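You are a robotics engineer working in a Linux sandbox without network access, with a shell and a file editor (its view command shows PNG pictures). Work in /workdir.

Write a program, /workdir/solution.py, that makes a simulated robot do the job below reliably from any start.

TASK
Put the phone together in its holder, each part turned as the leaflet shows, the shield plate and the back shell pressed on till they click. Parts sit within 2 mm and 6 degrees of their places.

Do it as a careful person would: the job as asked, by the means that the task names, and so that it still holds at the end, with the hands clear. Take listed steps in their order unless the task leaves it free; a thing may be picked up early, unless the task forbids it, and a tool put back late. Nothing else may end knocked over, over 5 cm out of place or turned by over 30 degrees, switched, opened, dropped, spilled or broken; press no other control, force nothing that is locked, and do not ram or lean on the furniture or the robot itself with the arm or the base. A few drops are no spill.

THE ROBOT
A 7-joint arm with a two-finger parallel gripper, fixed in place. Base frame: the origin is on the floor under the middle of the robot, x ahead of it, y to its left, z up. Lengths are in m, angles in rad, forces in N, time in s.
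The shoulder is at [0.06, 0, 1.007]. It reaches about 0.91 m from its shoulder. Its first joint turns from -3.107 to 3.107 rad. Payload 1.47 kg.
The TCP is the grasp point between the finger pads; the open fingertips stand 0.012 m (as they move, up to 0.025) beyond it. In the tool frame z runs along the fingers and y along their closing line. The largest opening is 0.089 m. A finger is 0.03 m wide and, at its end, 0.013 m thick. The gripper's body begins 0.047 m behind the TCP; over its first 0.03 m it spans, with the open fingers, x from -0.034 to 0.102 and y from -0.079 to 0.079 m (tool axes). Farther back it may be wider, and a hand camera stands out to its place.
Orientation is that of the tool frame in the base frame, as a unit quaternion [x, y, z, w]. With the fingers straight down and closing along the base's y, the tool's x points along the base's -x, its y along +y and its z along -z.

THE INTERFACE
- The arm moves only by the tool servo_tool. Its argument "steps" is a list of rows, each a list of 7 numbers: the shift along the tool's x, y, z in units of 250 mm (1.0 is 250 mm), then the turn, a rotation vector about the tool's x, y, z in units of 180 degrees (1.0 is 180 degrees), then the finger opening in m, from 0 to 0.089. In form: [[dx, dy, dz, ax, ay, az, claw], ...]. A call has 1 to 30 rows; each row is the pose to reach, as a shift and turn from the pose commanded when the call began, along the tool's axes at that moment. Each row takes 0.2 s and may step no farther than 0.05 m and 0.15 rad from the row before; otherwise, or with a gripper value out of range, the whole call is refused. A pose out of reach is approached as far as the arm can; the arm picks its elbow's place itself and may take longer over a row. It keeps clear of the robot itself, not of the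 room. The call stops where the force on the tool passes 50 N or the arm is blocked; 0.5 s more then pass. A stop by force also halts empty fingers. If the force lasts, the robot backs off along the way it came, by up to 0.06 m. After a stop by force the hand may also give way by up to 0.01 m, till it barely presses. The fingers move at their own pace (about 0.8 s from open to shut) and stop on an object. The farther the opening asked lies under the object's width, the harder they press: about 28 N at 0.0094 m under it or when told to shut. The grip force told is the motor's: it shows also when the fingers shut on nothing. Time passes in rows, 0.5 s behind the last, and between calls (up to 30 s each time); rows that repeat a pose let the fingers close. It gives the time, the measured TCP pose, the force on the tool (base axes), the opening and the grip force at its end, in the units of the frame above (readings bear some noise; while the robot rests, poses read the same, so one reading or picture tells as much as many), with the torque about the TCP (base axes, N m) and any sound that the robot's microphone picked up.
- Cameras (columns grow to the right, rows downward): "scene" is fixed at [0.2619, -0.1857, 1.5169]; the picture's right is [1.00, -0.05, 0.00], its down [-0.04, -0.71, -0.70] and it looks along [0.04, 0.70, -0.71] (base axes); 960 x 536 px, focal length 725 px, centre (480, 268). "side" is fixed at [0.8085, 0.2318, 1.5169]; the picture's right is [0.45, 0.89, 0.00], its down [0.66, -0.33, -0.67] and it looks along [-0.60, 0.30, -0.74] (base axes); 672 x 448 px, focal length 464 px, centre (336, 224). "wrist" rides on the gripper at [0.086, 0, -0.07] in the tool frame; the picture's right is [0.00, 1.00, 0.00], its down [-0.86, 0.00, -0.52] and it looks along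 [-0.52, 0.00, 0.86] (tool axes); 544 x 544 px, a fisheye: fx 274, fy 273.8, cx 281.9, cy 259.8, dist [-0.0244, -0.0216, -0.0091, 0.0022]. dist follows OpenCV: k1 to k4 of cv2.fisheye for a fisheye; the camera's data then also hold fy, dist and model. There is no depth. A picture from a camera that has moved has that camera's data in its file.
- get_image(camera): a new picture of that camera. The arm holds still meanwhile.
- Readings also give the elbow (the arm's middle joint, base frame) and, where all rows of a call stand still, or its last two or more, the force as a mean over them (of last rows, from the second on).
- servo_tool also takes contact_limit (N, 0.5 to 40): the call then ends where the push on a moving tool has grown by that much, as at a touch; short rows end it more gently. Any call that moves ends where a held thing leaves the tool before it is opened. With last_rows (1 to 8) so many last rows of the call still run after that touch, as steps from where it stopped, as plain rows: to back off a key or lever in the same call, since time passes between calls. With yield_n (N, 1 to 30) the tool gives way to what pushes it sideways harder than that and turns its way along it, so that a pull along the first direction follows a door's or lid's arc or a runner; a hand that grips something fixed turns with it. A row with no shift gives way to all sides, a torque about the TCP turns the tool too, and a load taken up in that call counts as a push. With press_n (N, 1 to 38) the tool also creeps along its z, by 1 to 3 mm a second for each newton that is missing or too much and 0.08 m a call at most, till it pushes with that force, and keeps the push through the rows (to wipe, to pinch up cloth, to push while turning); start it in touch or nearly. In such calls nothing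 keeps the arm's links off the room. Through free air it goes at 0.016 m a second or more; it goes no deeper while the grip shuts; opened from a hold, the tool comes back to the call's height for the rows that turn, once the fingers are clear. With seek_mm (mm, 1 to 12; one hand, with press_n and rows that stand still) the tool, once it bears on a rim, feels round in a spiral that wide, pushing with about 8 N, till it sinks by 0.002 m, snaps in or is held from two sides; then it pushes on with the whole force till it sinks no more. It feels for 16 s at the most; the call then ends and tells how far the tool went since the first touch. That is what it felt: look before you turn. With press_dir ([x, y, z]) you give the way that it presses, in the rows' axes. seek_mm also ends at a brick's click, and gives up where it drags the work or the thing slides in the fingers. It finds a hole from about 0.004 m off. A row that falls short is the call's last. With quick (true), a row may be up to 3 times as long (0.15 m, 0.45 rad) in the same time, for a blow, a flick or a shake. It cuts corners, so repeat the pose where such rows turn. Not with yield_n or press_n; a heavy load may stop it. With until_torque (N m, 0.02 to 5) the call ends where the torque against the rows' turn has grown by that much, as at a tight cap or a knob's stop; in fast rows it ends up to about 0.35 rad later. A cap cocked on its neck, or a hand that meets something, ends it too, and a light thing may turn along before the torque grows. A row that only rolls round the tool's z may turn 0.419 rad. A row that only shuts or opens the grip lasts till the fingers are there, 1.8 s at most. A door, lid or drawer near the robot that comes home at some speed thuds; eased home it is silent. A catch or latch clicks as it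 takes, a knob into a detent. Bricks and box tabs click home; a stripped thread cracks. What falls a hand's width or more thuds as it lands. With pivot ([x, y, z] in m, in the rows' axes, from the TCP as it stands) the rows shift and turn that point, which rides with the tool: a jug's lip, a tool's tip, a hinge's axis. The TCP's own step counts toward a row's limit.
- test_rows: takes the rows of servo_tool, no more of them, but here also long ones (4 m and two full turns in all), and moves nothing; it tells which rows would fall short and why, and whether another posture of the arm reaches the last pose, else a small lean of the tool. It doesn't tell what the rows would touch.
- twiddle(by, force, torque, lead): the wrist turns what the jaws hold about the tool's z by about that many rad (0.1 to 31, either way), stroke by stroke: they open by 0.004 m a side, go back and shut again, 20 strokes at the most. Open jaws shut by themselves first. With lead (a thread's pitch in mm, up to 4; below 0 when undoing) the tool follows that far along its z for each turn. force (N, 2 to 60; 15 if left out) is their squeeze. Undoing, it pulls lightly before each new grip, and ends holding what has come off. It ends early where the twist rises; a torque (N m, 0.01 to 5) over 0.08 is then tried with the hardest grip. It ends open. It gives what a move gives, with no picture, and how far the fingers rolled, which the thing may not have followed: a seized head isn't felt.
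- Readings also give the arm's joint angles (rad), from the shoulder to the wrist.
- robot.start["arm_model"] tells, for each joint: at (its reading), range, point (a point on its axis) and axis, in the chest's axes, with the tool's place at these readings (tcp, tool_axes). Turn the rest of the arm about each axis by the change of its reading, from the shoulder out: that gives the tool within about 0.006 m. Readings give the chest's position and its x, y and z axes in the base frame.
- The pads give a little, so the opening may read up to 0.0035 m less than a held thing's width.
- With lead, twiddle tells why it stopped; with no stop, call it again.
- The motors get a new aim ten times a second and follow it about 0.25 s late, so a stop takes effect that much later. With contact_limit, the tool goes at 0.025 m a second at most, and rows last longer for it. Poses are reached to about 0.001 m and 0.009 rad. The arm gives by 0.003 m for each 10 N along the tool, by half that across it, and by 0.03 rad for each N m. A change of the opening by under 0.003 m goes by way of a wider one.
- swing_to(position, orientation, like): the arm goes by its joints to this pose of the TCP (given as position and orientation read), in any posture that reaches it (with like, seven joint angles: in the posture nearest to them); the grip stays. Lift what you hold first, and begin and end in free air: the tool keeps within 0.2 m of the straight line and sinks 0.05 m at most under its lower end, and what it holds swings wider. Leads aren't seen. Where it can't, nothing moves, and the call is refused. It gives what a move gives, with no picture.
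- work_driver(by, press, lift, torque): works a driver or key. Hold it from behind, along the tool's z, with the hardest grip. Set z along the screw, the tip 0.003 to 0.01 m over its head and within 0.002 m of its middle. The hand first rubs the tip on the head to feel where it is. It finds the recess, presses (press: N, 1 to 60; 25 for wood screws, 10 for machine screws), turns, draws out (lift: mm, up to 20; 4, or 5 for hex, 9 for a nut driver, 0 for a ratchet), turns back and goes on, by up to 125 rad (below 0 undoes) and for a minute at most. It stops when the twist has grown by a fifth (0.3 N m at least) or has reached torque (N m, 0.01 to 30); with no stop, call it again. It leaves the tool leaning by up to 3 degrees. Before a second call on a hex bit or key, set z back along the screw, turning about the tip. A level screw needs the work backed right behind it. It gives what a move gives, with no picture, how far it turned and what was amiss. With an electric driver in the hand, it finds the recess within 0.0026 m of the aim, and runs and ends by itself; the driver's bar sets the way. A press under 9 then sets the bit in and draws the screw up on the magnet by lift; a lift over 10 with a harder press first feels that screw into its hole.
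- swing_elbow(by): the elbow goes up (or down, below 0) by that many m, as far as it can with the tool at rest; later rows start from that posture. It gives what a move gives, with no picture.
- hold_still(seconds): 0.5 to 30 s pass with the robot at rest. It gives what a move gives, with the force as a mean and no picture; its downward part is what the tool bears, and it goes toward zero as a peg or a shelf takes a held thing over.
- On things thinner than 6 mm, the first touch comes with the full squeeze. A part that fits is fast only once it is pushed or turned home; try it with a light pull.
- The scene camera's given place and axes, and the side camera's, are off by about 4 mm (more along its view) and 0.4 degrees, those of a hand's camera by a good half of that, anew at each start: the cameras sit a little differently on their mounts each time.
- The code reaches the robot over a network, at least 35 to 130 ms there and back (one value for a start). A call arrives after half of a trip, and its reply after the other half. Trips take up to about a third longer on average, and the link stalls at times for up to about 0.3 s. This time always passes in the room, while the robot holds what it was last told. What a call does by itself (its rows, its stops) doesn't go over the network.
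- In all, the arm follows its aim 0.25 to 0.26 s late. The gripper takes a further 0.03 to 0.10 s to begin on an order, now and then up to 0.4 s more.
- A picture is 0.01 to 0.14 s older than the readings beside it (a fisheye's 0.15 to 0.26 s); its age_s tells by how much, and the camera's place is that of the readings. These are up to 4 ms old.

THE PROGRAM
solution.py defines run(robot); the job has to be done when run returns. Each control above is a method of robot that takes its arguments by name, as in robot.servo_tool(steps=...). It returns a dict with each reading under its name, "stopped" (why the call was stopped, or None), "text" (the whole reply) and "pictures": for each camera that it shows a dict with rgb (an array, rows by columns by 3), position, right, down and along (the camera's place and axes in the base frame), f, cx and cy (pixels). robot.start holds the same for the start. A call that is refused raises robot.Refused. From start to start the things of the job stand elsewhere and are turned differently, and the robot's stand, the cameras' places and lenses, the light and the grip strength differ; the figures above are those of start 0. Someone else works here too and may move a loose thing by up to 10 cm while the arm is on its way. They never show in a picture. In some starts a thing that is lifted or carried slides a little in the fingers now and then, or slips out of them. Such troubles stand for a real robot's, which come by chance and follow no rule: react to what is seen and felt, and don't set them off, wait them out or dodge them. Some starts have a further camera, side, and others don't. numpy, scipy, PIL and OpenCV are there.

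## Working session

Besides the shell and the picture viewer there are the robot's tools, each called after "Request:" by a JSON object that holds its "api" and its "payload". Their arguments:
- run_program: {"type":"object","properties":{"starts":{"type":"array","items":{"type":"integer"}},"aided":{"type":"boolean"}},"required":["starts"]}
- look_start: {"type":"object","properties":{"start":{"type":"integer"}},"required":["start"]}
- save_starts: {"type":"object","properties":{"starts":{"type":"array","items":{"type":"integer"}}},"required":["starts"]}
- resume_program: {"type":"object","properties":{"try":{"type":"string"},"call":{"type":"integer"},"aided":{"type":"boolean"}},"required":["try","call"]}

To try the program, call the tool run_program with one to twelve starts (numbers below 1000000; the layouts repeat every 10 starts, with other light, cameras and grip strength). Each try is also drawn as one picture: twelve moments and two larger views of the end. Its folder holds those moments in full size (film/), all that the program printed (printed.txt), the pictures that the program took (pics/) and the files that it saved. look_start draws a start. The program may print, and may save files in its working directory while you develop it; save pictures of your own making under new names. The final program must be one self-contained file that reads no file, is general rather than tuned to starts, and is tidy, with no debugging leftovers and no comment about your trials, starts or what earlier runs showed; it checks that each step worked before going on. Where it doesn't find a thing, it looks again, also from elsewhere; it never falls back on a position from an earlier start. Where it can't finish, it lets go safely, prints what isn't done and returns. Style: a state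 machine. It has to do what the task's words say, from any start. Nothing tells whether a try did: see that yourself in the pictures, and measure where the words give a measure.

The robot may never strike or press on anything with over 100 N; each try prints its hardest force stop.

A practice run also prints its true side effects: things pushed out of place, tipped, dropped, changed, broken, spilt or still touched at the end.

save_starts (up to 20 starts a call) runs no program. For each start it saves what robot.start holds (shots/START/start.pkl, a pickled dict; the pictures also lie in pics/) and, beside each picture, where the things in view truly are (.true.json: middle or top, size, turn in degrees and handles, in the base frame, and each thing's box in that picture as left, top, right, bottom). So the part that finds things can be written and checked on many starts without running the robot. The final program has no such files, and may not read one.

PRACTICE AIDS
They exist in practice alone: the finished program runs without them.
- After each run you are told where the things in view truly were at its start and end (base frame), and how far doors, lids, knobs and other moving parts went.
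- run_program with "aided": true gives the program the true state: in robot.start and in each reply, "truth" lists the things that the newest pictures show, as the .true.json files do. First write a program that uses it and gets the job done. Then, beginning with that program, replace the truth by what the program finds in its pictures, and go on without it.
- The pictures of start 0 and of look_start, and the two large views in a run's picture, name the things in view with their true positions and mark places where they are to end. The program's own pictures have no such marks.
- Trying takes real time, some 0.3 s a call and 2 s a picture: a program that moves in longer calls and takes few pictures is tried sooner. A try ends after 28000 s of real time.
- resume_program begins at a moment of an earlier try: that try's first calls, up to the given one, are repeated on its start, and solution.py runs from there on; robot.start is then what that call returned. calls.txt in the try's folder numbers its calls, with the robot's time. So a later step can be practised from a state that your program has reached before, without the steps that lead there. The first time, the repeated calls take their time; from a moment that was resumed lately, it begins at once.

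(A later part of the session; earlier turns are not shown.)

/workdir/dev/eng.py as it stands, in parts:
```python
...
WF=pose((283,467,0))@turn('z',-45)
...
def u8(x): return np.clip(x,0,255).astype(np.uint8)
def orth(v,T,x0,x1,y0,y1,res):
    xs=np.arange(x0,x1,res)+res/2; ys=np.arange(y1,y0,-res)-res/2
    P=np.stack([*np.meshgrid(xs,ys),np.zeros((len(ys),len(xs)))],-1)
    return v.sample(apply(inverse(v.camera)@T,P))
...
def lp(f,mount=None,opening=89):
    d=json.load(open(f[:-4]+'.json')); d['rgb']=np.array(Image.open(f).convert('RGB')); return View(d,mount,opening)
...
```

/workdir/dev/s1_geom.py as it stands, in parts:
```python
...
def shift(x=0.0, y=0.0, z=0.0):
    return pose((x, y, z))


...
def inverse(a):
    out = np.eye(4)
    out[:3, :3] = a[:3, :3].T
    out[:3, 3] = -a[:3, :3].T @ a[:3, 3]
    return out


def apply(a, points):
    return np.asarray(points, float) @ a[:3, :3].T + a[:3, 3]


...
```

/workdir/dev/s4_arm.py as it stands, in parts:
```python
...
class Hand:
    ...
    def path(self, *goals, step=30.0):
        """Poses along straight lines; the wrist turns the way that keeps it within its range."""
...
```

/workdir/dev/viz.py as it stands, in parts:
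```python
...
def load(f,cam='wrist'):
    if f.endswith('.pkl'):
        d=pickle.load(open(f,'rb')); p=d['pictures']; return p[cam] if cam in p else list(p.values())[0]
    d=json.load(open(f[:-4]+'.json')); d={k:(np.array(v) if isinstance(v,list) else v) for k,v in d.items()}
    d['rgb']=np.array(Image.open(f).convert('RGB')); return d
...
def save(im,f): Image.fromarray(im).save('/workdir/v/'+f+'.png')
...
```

Request:
{"api": "run_program", "payload": {"starts": [250,251,252,253,254,255,256,257,258,259]}}

```text
start 250: the program ran to its end; ended at 1048 s after 661 calls; force stops 0; side effects: none; picture: runs/054_start250/film.png
truly, at the start (base frame, m): logic board middle [0.143, 0.658, 0.753], turned -49.0 degrees; camera block middle [0.187, 0.601, 0.751], turned -46.0 degrees; port board middle [0.086, 0.616, 0.755], turned -34.0 degrees; coin motor middle [0.094, 0.557, 0.747], turned -21.0 degrees; small loudspeaker middle [0.144, 0.578, 0.752], turned -66.0 degrees; pouch cell middle [0.341, 0.236, 0.756], turned -45.0 degrees; sim carrier middle [0.075, 0.518, 0.746], turned -43.0 degrees; shield plate middle [0.41, 0.303, 0.755], turned -44.0 degrees; back shell middle [0.471, 0.366, 0.756], turned -45.0 degrees; empty phone frame middle [0.283, 0.467, 0.772], turned -45.0 degrees; leaflet middle [0.418, 0.727, 0.873], turned -59.0 degrees
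truly, at the end (base frame, m): logic board middle [0.246, 0.494, 0.774], turned -45.0 degrees; camera block middle [0.266, 0.512, 0.774], turned -45.0 degrees; port board middle [0.315, 0.425, 0.772], turned -45.0 degrees; small loudspeaker middle [0.315, 0.425, 0.774], turned -45.0 degrees; pouch cell middle [0.288, 0.462, 0.773], turned -45.0 degrees; sim carrier middle [0.238, 0.487, 0.771], turned -45.0 degrees; shield plate middle [0.283, 0.467, 0.776], turned -45.0 degrees; back shell middle [0.283, 0.467, 0.776], turned -45.0 degrees; empty phone frame middle [0.283, 0.467, 0.772], turned -45.0 degrees; leaflet middle [0.418, 0.727, 0.873], turned -59.0 degrees
The logic board is in its place.
The camera block is in its place.
The port board is in its place.
The coin motor is in its place.
The loudspeaker is in its place.
The pouch cell is in its place.
The shield plate is in its place.
The back shell is in its place.
The sim carrier is in its place.
The phone is put together.

start 251: the program ran to its end; ended at 922 s after 646 calls; force stops 0; side effects: none; picture: runs/054_start251/film.png
truly, at the start (base frame, m): logic board middle [0.132, 0.666, 0.755], turned -43.0 degrees; camera block middle [0.123, 0.597, 0.748], turned -43.0 degrees; port board middle [0.082, 0.62, 0.755], turned -45.0 degrees; coin motor middle [0.083, 0.562, 0.747], turned -69.0 degrees; small loudspeaker middle [0.143, 0.56, 0.755], turned -45.0 degrees; pouch cell middle [0.337, 0.235, 0.756], turned -44.0 degrees; sim carrier middle [0.106, 0.509, 0.751], turned -37.0 degrees; shield plate middle [0.411, 0.298, 0.755], turned -56.0 degrees; back shell middle [0.471, 0.366, 0.756], turned -45.0 degrees; empty phone frame middle [0.283, 0.467,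 0.772], turned -45.0 degrees
truly, at the end (base frame, m): logic board middle [0.246, 0.494, 0.774], turned -45.0 degrees; camera block middle [0.266, 0.513, 0.774], turned -46.0 degrees; port board middle [0.315, 0.425, 0.772], turned -45.0 degrees; small loudspeaker middle [0.314, 0.425, 0.774], turned -45.0 degrees; pouch cell middle [0.288, 0.462, 0.773], turned -45.0 degrees; sim carrier middle [0.238, 0.487, 0.771], turned -45.0 degrees; shield plate middle [0.283, 0.467, 0.776], turned -45.0 degrees; back shell middle [0.283, 0.467, 0.776], turned -45.0 degrees; empty phone frame middle [0.283, 0.467, 0.772], turned -45.0 degrees; leaflet middle [0.457, 0.656, 0.873], turned -47.0 degrees
The logic board is in its place.
The camera block is in its place.
The port board is in its place.
The coin motor is in its place.
The loudspeaker is in its place.
The pouch cell is in its place.
The shield plate is in its place.
The back shell is in its place.
The sim carrier is in its place.
The phone is put together.

start 252: the program ran to its end; ended at 862 s after 575 calls; force stops 0; side effects: none; picture: runs/054_start252/film.png
truly, at the start (base frame, m): logic board middle [0.134, 0.672, 0.755], turned -45.0 degrees; camera block middle [0.131, 0.603, 0.748], turned -73.0 degrees; port board middle [0.082, 0.62, 0.755], turned -45.0 degrees; coin motor middle [0.094, 0.578, 0.747], turned -44.0 degrees; small loudspeaker middle [0.143, 0.56, 0.755], turned -45.0 degrees; pouch cell middle [0.346, 0.234, 0.756], turned -48.0 degrees; sim carrier middle [0.057, 0.545, 0.746], turned -47.0 degrees; shield plate middle [0.403, 0.307, 0.755], turned -53.0 degrees; back shell middle [0.473, 0.359, 0.756], turned -45.0 degrees; empty phone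 frame middle [0.283, 0.467, 0.772], turned -45.0 degrees; leaflet middle [0.396, 0.708, 0.873], turned -47.0 degrees
truly, at the end (base frame, m): logic board middle [0.246, 0.494, 0.774], turned -44.0 degrees; camera block middle [0.266, 0.513, 0.774], turned -46.0 degrees; port board middle [0.315, 0.425, 0.772], turned -45.0 degrees; small loudspeaker middle [0.315, 0.425, 0.774], turned -45.0 degrees; pouch cell middle [0.288, 0.462, 0.773], turned -45.0 degrees; sim carrier middle [0.238, 0.487, 0.771], turned -45.0 degrees; shield plate middle [0.283, 0.467, 0.776], turned -45.0 degrees; back shell middle [0.283, 0.467, 0.776], turned -45.0 degrees; empty phone frame middle [0.283, 0.467, 0.772], turned -45.0 degrees; leaflet middle [0.396, 0.708, 0.873], turned -47.0 degrees
The logic board is in its place.
The camera block is in its place.
The port board is in its place.
The coin motor is in its place.
The loudspeaker is in its place.
The pouch cell is in its place.
The shield plate is in its place.
The back shell is in its place.
The sim carrier is in its place.
The phone is put together.

start 253: the program ran to its end; ended at 877 s after 565 calls; force stops 0; side effects: none; picture: runs/054_start253/film.png
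truly, at the start (base frame, m): logic board middle [0.142, 0.649, 0.752], turned -64.0 degrees; camera block middle [0.185, 0.601, 0.748], turned -49.0 degrees; port board middle [0.082, 0.62, 0.755], turned -45.0 degrees; coin motor middle [0.057, 0.576, 0.747], turned -46.0 degrees; small loudspeaker middle [0.123, 0.558, 0.751], turned -7.0 degrees; pouch cell middle [0.343, 0.23, 0.756], turned -50.0 degrees; sim carrier middle [0.095, 0.512, 0.755], turned -45.0 degrees; shield plate middle [0.405, 0.299, 0.755], turned -45.0 degrees; back shell middle [0.471, 0.366, 0.756], turned -45.0 degrees; empty phone frame middle [0.283, 0.467, 0.772], turned -45.0 degrees
truly, at the end (base frame, m): logic board middle [0.246, 0.494, 0.774], turned -45.0 degrees; camera block middle [0.266, 0.513, 0.774], turned -45.0 degrees; port board middle [0.314, 0.425, 0.772], turned -44.0 degrees; small loudspeaker middle [0.314, 0.425, 0.774], turned -45.0 degrees; pouch cell middle [0.288, 0.462, 0.773], turned -45.0 degrees; sim carrier middle [0.237, 0.487, 0.771], turned -45.0 degrees; shield plate middle [0.283, 0.467, 0.776], turned -45.0 degrees; back shell middle [0.283, 0.467, 0.776], turned -45.0 degrees; empty phone frame middle [0.283, 0.467, 0.772], turned -45.0 degrees; leaflet middle [0.396, 0.731, 0.873], turned -54.0 degrees
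The logic board is in its place.
The camera block is in its place.
The port board is in its place.
The coin motor is in its place.
The loudspeaker is in its place.
The pouch cell is in its place.
The shield plate is in its place.
The back shell is in its place.
The sim carrier is in its place.
The phone is put together.

start 254: the program ran to its end; ended at 993 s after 634 calls; force stops 0; side effects: none; picture: runs/054_start254/film.png
truly, at the start (base frame, m): logic board middle [0.134, 0.672, 0.755], turned -45.0 degrees; camera block middle [0.166, 0.636, 0.748], turned -56.0 degrees; port board middle [0.082, 0.62, 0.755], turned -45.0 degrees; coin motor middle [0.188, 0.607, 0.75], turned -41.0 degrees; small loudspeaker middle [0.142, 0.58, 0.751], turned -47.0 degrees; pouch cell middle [0.342, 0.229, 0.756], turned -51.0 degrees; sim carrier middle [0.081, 0.566, 0.746], turned -49.0 degrees; shield plate middle [0.405, 0.313, 0.755], turned -47.0 degrees; back shell middle [0.471, 0.366, 0.756], turned -45.0 degrees; empty phone frame middle [0.283, 0.467, 0.772], turned -45.0 degrees
truly, at the end (base frame, m): logic board middle [0.246, 0.494, 0.774], turned -45.0 degrees; camera block middle [0.266, 0.513, 0.774], turned -46.0 degrees; port board middle [0.314, 0.425, 0.772], turned -44.0 degrees; small loudspeaker middle [0.314, 0.425, 0.774], turned -45.0 degrees; pouch cell middle [0.288, 0.462, 0.773], turned -45.0 degrees; sim carrier middle [0.237, 0.487, 0.771], turned -45.0 degrees; shield plate middle [0.283, 0.467, 0.776], turned -46.0 degrees; back shell middle [0.283, 0.467, 0.776], turned -45.0 degrees; empty phone frame middle [0.283, 0.467, 0.772], turned -45.0 degrees; leaflet middle [0.432, 0.662, 0.873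], turned -41.0 degrees
The logic board is in its place.
The camera block is in its place.
The port board is in its place.
The coin motor is in its place.
The loudspeaker is in its place.
The pouch cell is in its place.
The shield plate is in its place.
The back shell is in its place.
The sim carrier is in its place.
The phone is put together.

start 255: the program ran to its end; ended at 925 s after 617 calls; force stops 0; side effects: none; picture: runs/054_start255/film.png
truly, at the start (base frame, m): logic board middle [0.144, 0.661, 0.754], turned -44.0 degrees; camera block middle [0.175, 0.59, 0.748], turned -39.0 degrees; port board middle [0.081, 0.618, 0.755], turned -40.0 degrees; coin motor middle [0.077, 0.559, 0.747], turned -68.0 degrees; small loudspeaker middle [0.133, 0.57, 0.751], turned -45.0 degrees; pouch cell middle [0.341, 0.236, 0.756], turned -45.0 degrees; sim carrier middle [0.095, 0.512, 0.755], turned -45.0 degrees; shield plate middle [0.402, 0.294, 0.755], turned -42.0 degrees; back shell middle [0.469, 0.37, 0.756], turned -46.0 degrees; empty phone frame middle [0.283, 0.467, 0.772], turned -45.0 degrees
truly, at the end (base frame, m): logic board middle [0.246, 0.494, 0.774], turned -46.0 degrees; camera block middle [0.266, 0.513, 0.774], turned -46.0 degrees; port board middle [0.314, 0.425, 0.772], turned -45.0 degrees; pouch cell middle [0.288, 0.462, 0.773], turned -45.0 degrees; sim carrier middle [0.238, 0.487, 0.771], turned -45.0 degrees; shield plate middle [0.283, 0.467, 0.776], turned -45.0 degrees; back shell middle [0.283, 0.467, 0.776], turned -45.0 degrees; empty phone frame middle [0.283, 0.467, 0.772], turned -45.0 degrees; leaflet middle [0.487, 0.664, 0.873], turned -37.0 degrees
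The logic board is in its place.
The camera block is in its place.
The port board is in its place.
The coin motor is in its place.
The loudspeaker is in its place.
The pouch cell is in its place.
The shield plate is in its place.
The back shell is in its place.
The sim carrier is in its place.
The phone is put together.

start 256: the program ran to its end; ended at 898 s after 575 calls; force stops 0; side effects: none; picture: runs/054_start256/film.png
truly, at the start (base frame, m): logic board middle [0.134, 0.672, 0.755], turned -45.0 degrees; camera block middle [0.125, 0.603, 0.748], turned -36.0 degrees; port board middle [0.082, 0.62, 0.755], turned -45.0 degrees; small loudspeaker middle [0.179, 0.622, 0.751], turned -41.0 degrees; pouch cell middle [0.34, 0.242, 0.756], turned -42.0 degrees; sim carrier middle [0.08, 0.564, 0.746], turned -52.0 degrees; shield plate middle [0.416, 0.297, 0.755], turned -43.0 degrees; back shell middle [0.471, 0.366, 0.756], turned -45.0 degrees
truly, at the end (base frame, m): logic board middle [0.246, 0.494, 0.774], turned -45.0 degrees; camera block middle [0.266, 0.513, 0.774], turned -45.0 degrees; port board middle [0.315, 0.425, 0.772], turned -45.0 degrees; small loudspeaker middle [0.315, 0.425, 0.774], turned -45.0 degrees; pouch cell middle [0.288, 0.462, 0.773], turned -45.0 degrees; sim carrier middle [0.238, 0.487, 0.771], turned -45.0 degrees; shield plate middle [0.283, 0.467, 0.776], turned -45.0 degrees; back shell middle [0.283, 0.467, 0.776], turned -45.0 degrees; empty phone frame middle [0.283, 0.467, 0.772], turned -45.0 degrees; leaflet middle [0.449, 0.667, 0.873], turned -46.0 degrees
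The logic board is in its place.
The camera block is in its place.
The port board is in its place.
The coin motor is in its place.
The loudspeaker is in its place.
The pouch cell is in its place.
The shield plate is in its place.
The back shell is in its place.
The sim carrier is in its place.
The phone is put together.

start 257: the program ran to its end; ended at 852 s after 553 calls; force stops 0; side effects: none; picture: runs/054_start257/film.png
truly, at the start (base frame, m): logic board middle [0.125, 0.664, 0.755], turned -39.0 degrees; camera block middle [0.161, 0.627, 0.748], turned -42.0 degrees; port board middle [0.082, 0.62, 0.755], turned -45.0 degrees; small loudspeaker middle [0.144, 0.56, 0.755], turned -41.0 degrees; pouch cell middle [0.341, 0.236, 0.756], turned -45.0 degrees; sim carrier middle [0.078, 0.553, 0.746], turned -63.0 degrees; shield plate middle [0.401, 0.299, 0.755], turned -38.0 degrees; back shell middle [0.471, 0.366, 0.756], turned -45.0 degrees; empty phone frame middle [0.283, 0.467, 0.772], turned -45.0 degrees
truly, at the end (base frame, m): logic board middle [0.246, 0.494, 0.774], turned -45.0 degrees; camera block middle [0.266, 0.513, 0.774], turned -45.0 degrees; port board middle [0.314, 0.425, 0.772], turned -45.0 degrees; small loudspeaker middle [0.315, 0.425, 0.774], turned -45.0 degrees; pouch cell middle [0.288, 0.462, 0.773], turned -45.0 degrees; sim carrier middle [0.238, 0.487, 0.771], turned -45.0 degrees; shield plate middle [0.283, 0.467, 0.776], turned -45.0 degrees; back shell middle [0.283, 0.467, 0.776], turned -45.0 degrees; empty phone frame middle [0.283, 0.467, 0.772], turned -45.0 degrees; leaflet middle [0.417, 0.695, 0.873], turned -52.0 degrees
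The logic board is in its place.
The camera block is in its place.
The port board is in its place.
The coin motor is in its place.
The loudspeaker is in its place.
The pouch cell is in its place.
The shield plate is in its place.
The back shell is in its place.
The sim carrier is in its place.
The phone is put together.

start 258: the program ran to its end; ended at 915 s after 608 calls; force stops 0; side effects: none; picture: runs/054_start258/film.png
truly, at the start (base frame, m): logic board middle [0.126, 0.668, 0.755], turned -50.0 degrees; camera block middle [0.148, 0.621, 0.748], turned -67.0 degrees; port board middle [0.084, 0.619, 0.755], turned -45.0 degrees; small loudspeaker middle [0.146, 0.554, 0.755], turned -50.0 degrees; pouch cell middle [0.346, 0.233, 0.756], turned -50.0 degrees; sim carrier middle [0.086, 0.529, 0.746], turned -27.0 degrees; shield plate middle [0.414, 0.304, 0.755], turned -46.0 degrees; back shell middle [0.464, 0.372, 0.756], turned -44.0 degrees; empty phone frame middle [0.283, 0.467, 0.772], turned -45.0 degrees
truly, at the end (base frame, m): logic board middle [0.246, 0.494, 0.774], turned -45.0 degrees; camera block middle [0.266, 0.513, 0.774], turned -45.0 degrees; port board middle [0.314, 0.425, 0.772], turned -45.0 degrees; small loudspeaker middle [0.314, 0.425, 0.774], turned -45.0 degrees; pouch cell middle [0.288, 0.462, 0.773], turned -45.0 degrees; sim carrier middle [0.237, 0.487, 0.771], turned -45.0 degrees; shield plate middle [0.283, 0.467, 0.776], turned -45.0 degrees; back shell middle [0.283, 0.467, 0.776], turned -45.0 degrees; empty phone frame middle [0.283, 0.467, 0.772], turned -45.0 degrees; leaflet middle [0.486, 0.68, 0.873], turned -41.0 degrees
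The logic board is in its place.
The camera block is in its place.
The port board is in its place.
The coin motor is in its place.
The loudspeaker is in its place.
The pouch cell is in its place.
The shield plate is in its place.
The back shell is in its place.
The sim carrier is in its place.
The phone is put together.

start 259: the program ran to its end; ended at 880 s after 601 calls; force stops 0; side effects: none; picture: runs/054_start259/film.png
truly, at the start (base frame, m): logic board middle [0.145, 0.645, 0.751], turned -44.0 degrees; camera block middle [0.207, 0.617, 0.748], turned -47.0 degrees; port board middle [0.078, 0.616, 0.755], turned -46.0 degrees; coin motor middle [0.109, 0.584, 0.747], turned -41.0 degrees; small loudspeaker middle [0.143, 0.561, 0.755], turned -34.0 degrees; pouch cell middle [0.347, 0.235, 0.756], turned -40.0 degrees; sim carrier middle [0.073, 0.554, 0.746], turned -24.0 degrees; shield plate middle [0.407, 0.306, 0.755], turned -47.0 degrees; back shell middle [0.471, 0.366, 0.756], turned -45.0 degrees; empty phone frame middle [0.283, 0.467, 0.772], turned -45.0 degrees
truly, at the end (base frame, m): logic board middle [0.246, 0.494, 0.774], turned -45.0 degrees; port board middle [0.315, 0.425, 0.772], turned -45.0 degrees; small loudspeaker middle [0.315, 0.425, 0.774], turned -44.0 degrees; pouch cell middle [0.288, 0.462, 0.773], turned -45.0 degrees; sim carrier middle [0.238, 0.487, 0.771], turned -45.0 degrees; shield plate middle [0.283, 0.467, 0.776], turned -45.0 degrees; back shell middle [0.283, 0.467, 0.776], turned -45.0 degrees; empty phone frame middle [0.283, 0.467, 0.772], turned -45.0 degrees; leaflet middle [0.425, 0.673, 0.873], turned -49.0 degrees
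The logic board is in its place.
The camera block is in its place.
The port board is in its place.
The coin motor is in its place.
The loudspeaker is in its place.
The pouch cell is in its place.
The shield plate is in its place.
The back shell is in its place.
The sim carrier is in its place.
The phone is put together.
```

```bash
cd /workdir; cmp solution.py runs/054_start250/solution.py && echo same; ls runs/054_start250; ls runs/054_start250/pics | tail -6; sed -n '1,4p;300,304p' runs/054_start250/calls.txt | cut -c1-260; cat runs/054_start25*/calls.txt | sed -E 's/[-0-9.]+/N/g' | cut -c1-150 | sort | uniq -c | sort -rn | head -20
```

```text
same
calls.txt
film
film.png
pics
printed.txt
solution.py
640_wrist.json
640_wrist.png
647_wrist.json
647_wrist.png
651_wrist.json
651_wrist.png
1 7.0 s servo_tool
2 7.1 s get_image
3 11.9 s servo_tool
4 13.1 s servo_tool
300 522.0 s servo_tool
301 526.6 s servo_tool
302 528.1 s servo_tool
303 528.2 s get_image
304 530.0 s servo_tool
   5087 N N s servo_tool
    948 N N s get_image
```

```bash
cd /workdir/dev; export OMP_NUM_THREADS=1; cat > t_end.py <<'E'
from eng import *
from PIL import ImageDraw
tiles=[]
for s in sys.argv[2:]:
    best=None
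    for f in sorted(glob.glob(f'/workdir/runs/{sys.argv[1]}_start{s}/pics/*_wrist.png'),key=lambda f:int(os.path.basename(f).split('_')[0])):
        d=json.load(open(f[:-4]+'.json')); p=apply(inverse(WF),1000*np.array(d['position']))
        if abs(p[0])>90 or abs(p[1])>90 or p[2]>900: continue
        v=lp(f); rgb,_=orth(v,WF@shift(0,0,774),-72,72,-36,36,0.24)
        g=orth(v,WF@shift(0,0,773),-40,-30,-5,10,0.5)[0].reshape(-1,3); y=orth(v,WF@shift(0,0,774),-24,-19,-15,15,0.5)[0].reshape(-1,3).mean(0)
        if y[0]>1.6*y[2]: best=(f,rgb)
    im=Image.fromarray(u8(255*(np.clip(best[1],0,255)/255)**0.75)); ImageDraw.Draw(im).text((4,4),s+' '+os.path.basename(best[0]),fill=(255,0,0)); tiles.append(np.array(im))
Image.fromarray(np.vstack([np.hstack(tiles[k:k+2]) for k in range(0,len(tiles),2)])).save('/tmp/inner.png')
E
python t_end.py 054 250 251 252 253 254 255 256 257 258 259
python - <<'E'
from PIL import Image
ims=[Image.open(f'/workdir/runs/054_start{s}/film.png') for s in range(250,260)]
W=Image.new('RGB',(5*320,2*(180+320)))
for k,i in enumerate(ims):
    W.paste(i.crop((0,620,640,980)).resize((320,180)),((k%5)*320,(k//5)*500)); W.paste(i.crop((760,600,1160,1000)).resize((320,320)),((k%5)*320,(k//5)*500+180))
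W.save('/tmp/ends.png')
E
```

```text
(no output)
```

View /tmp/inner.png

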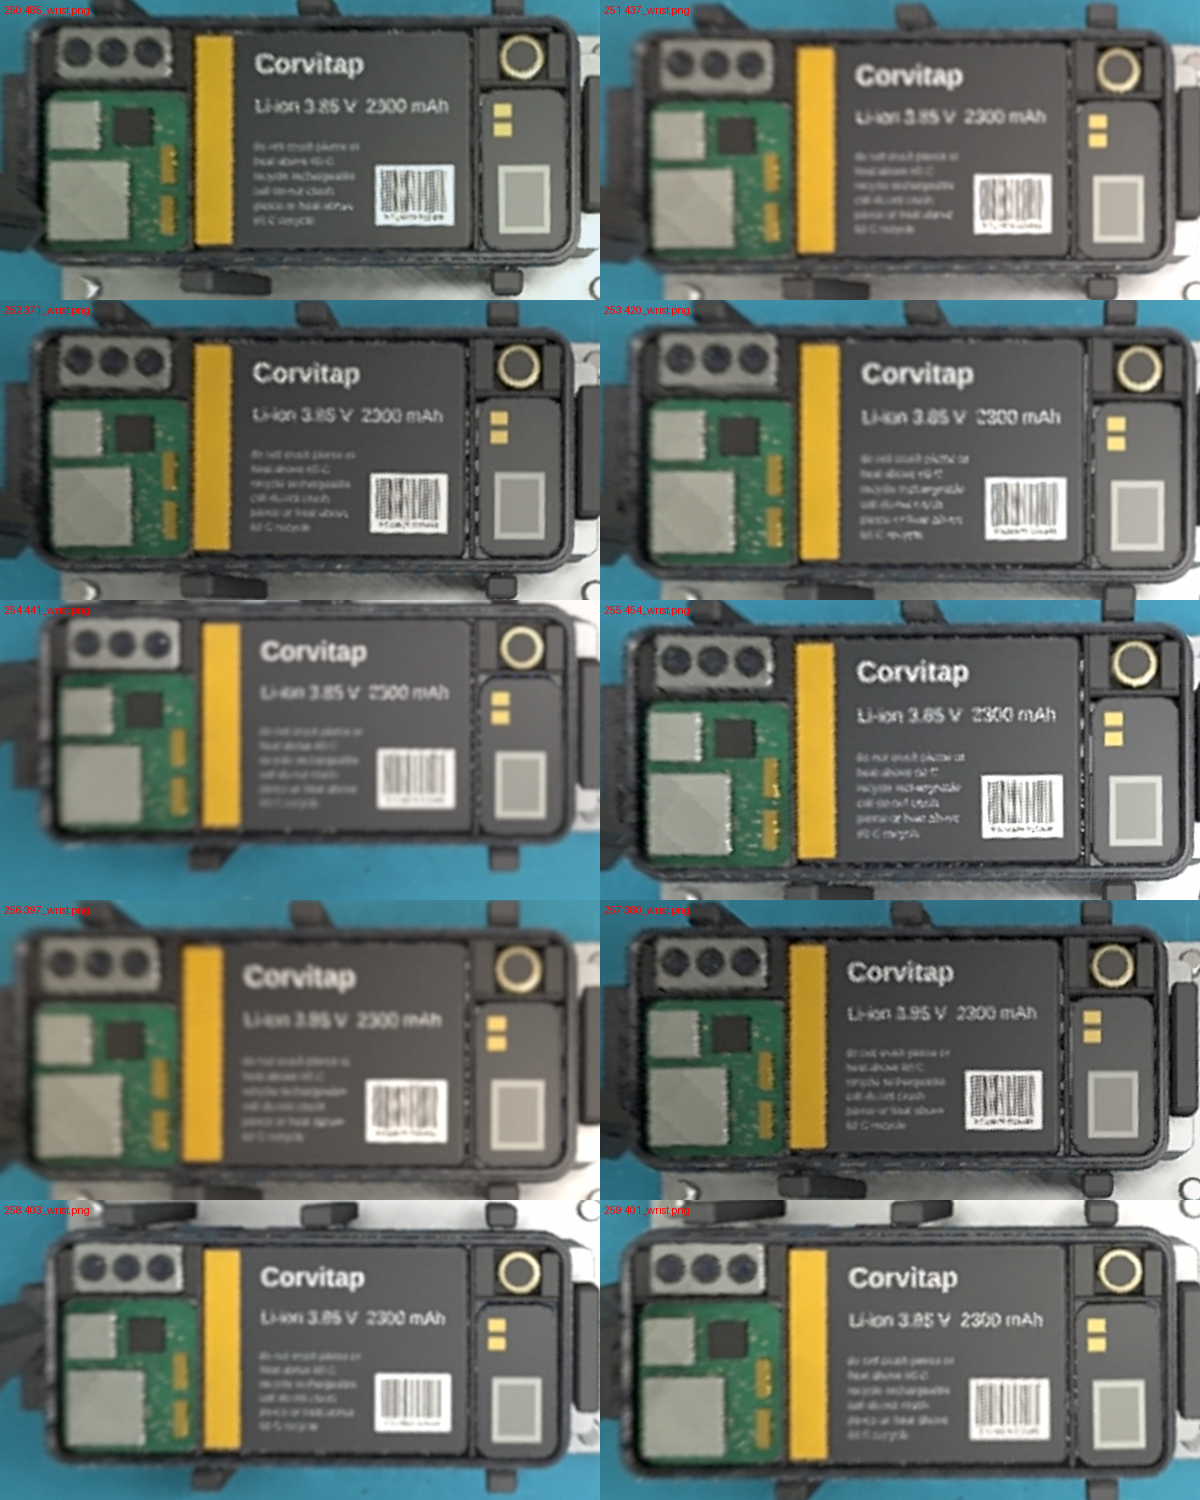

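View /tmp/ends.png

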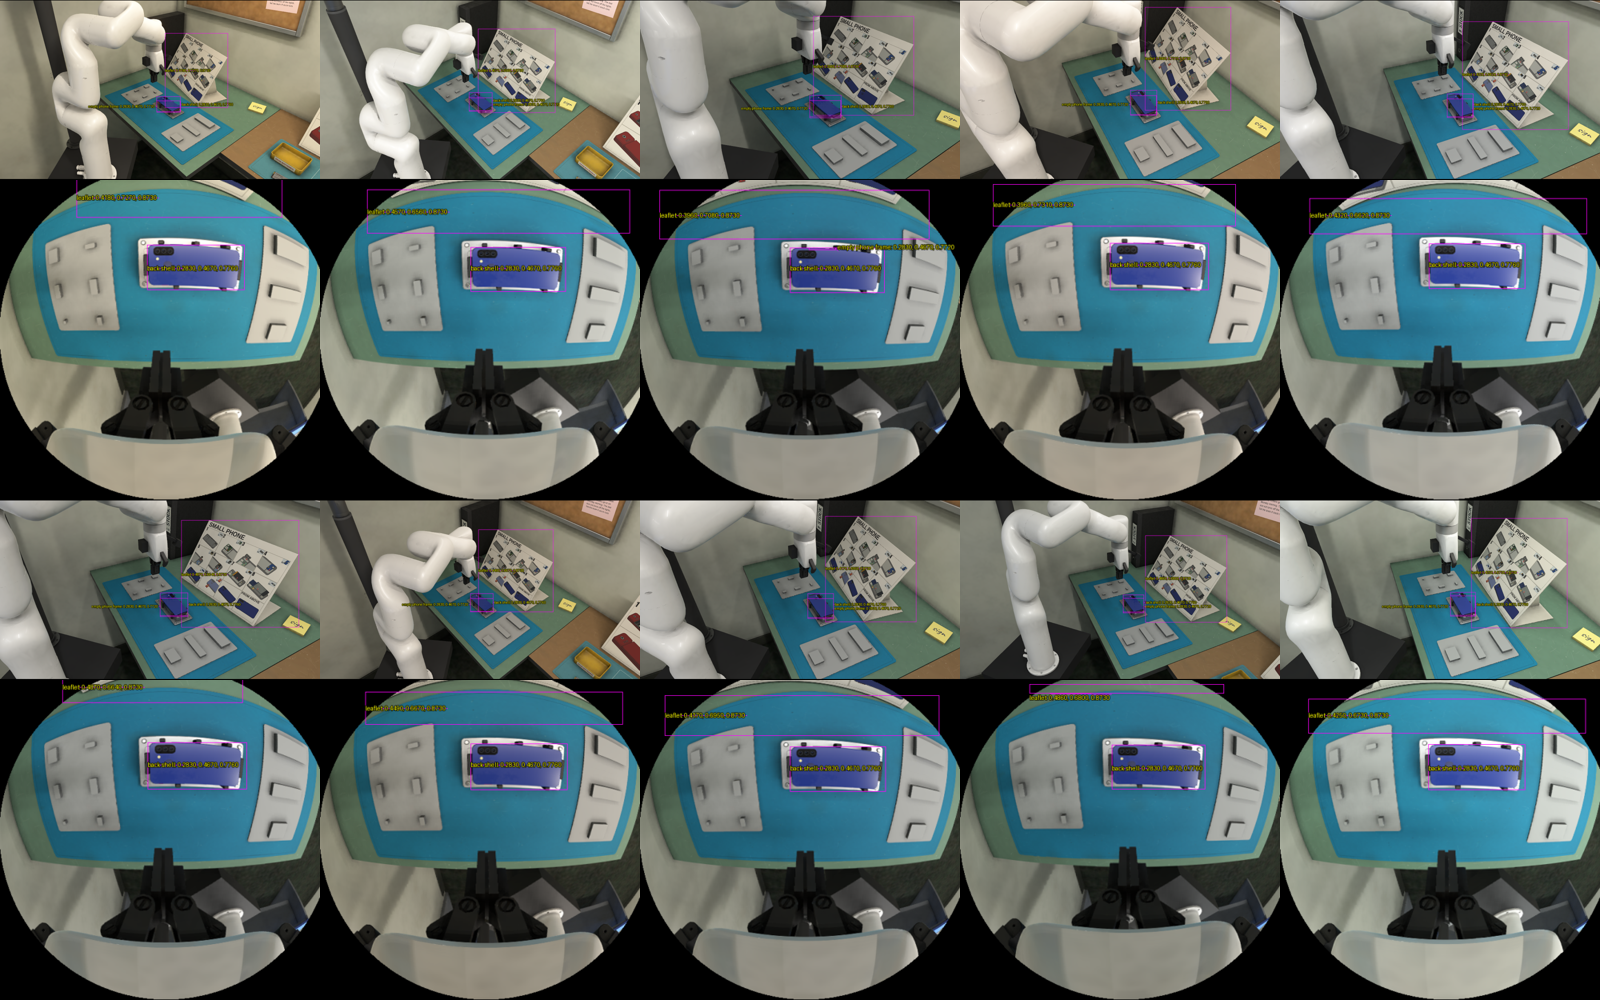

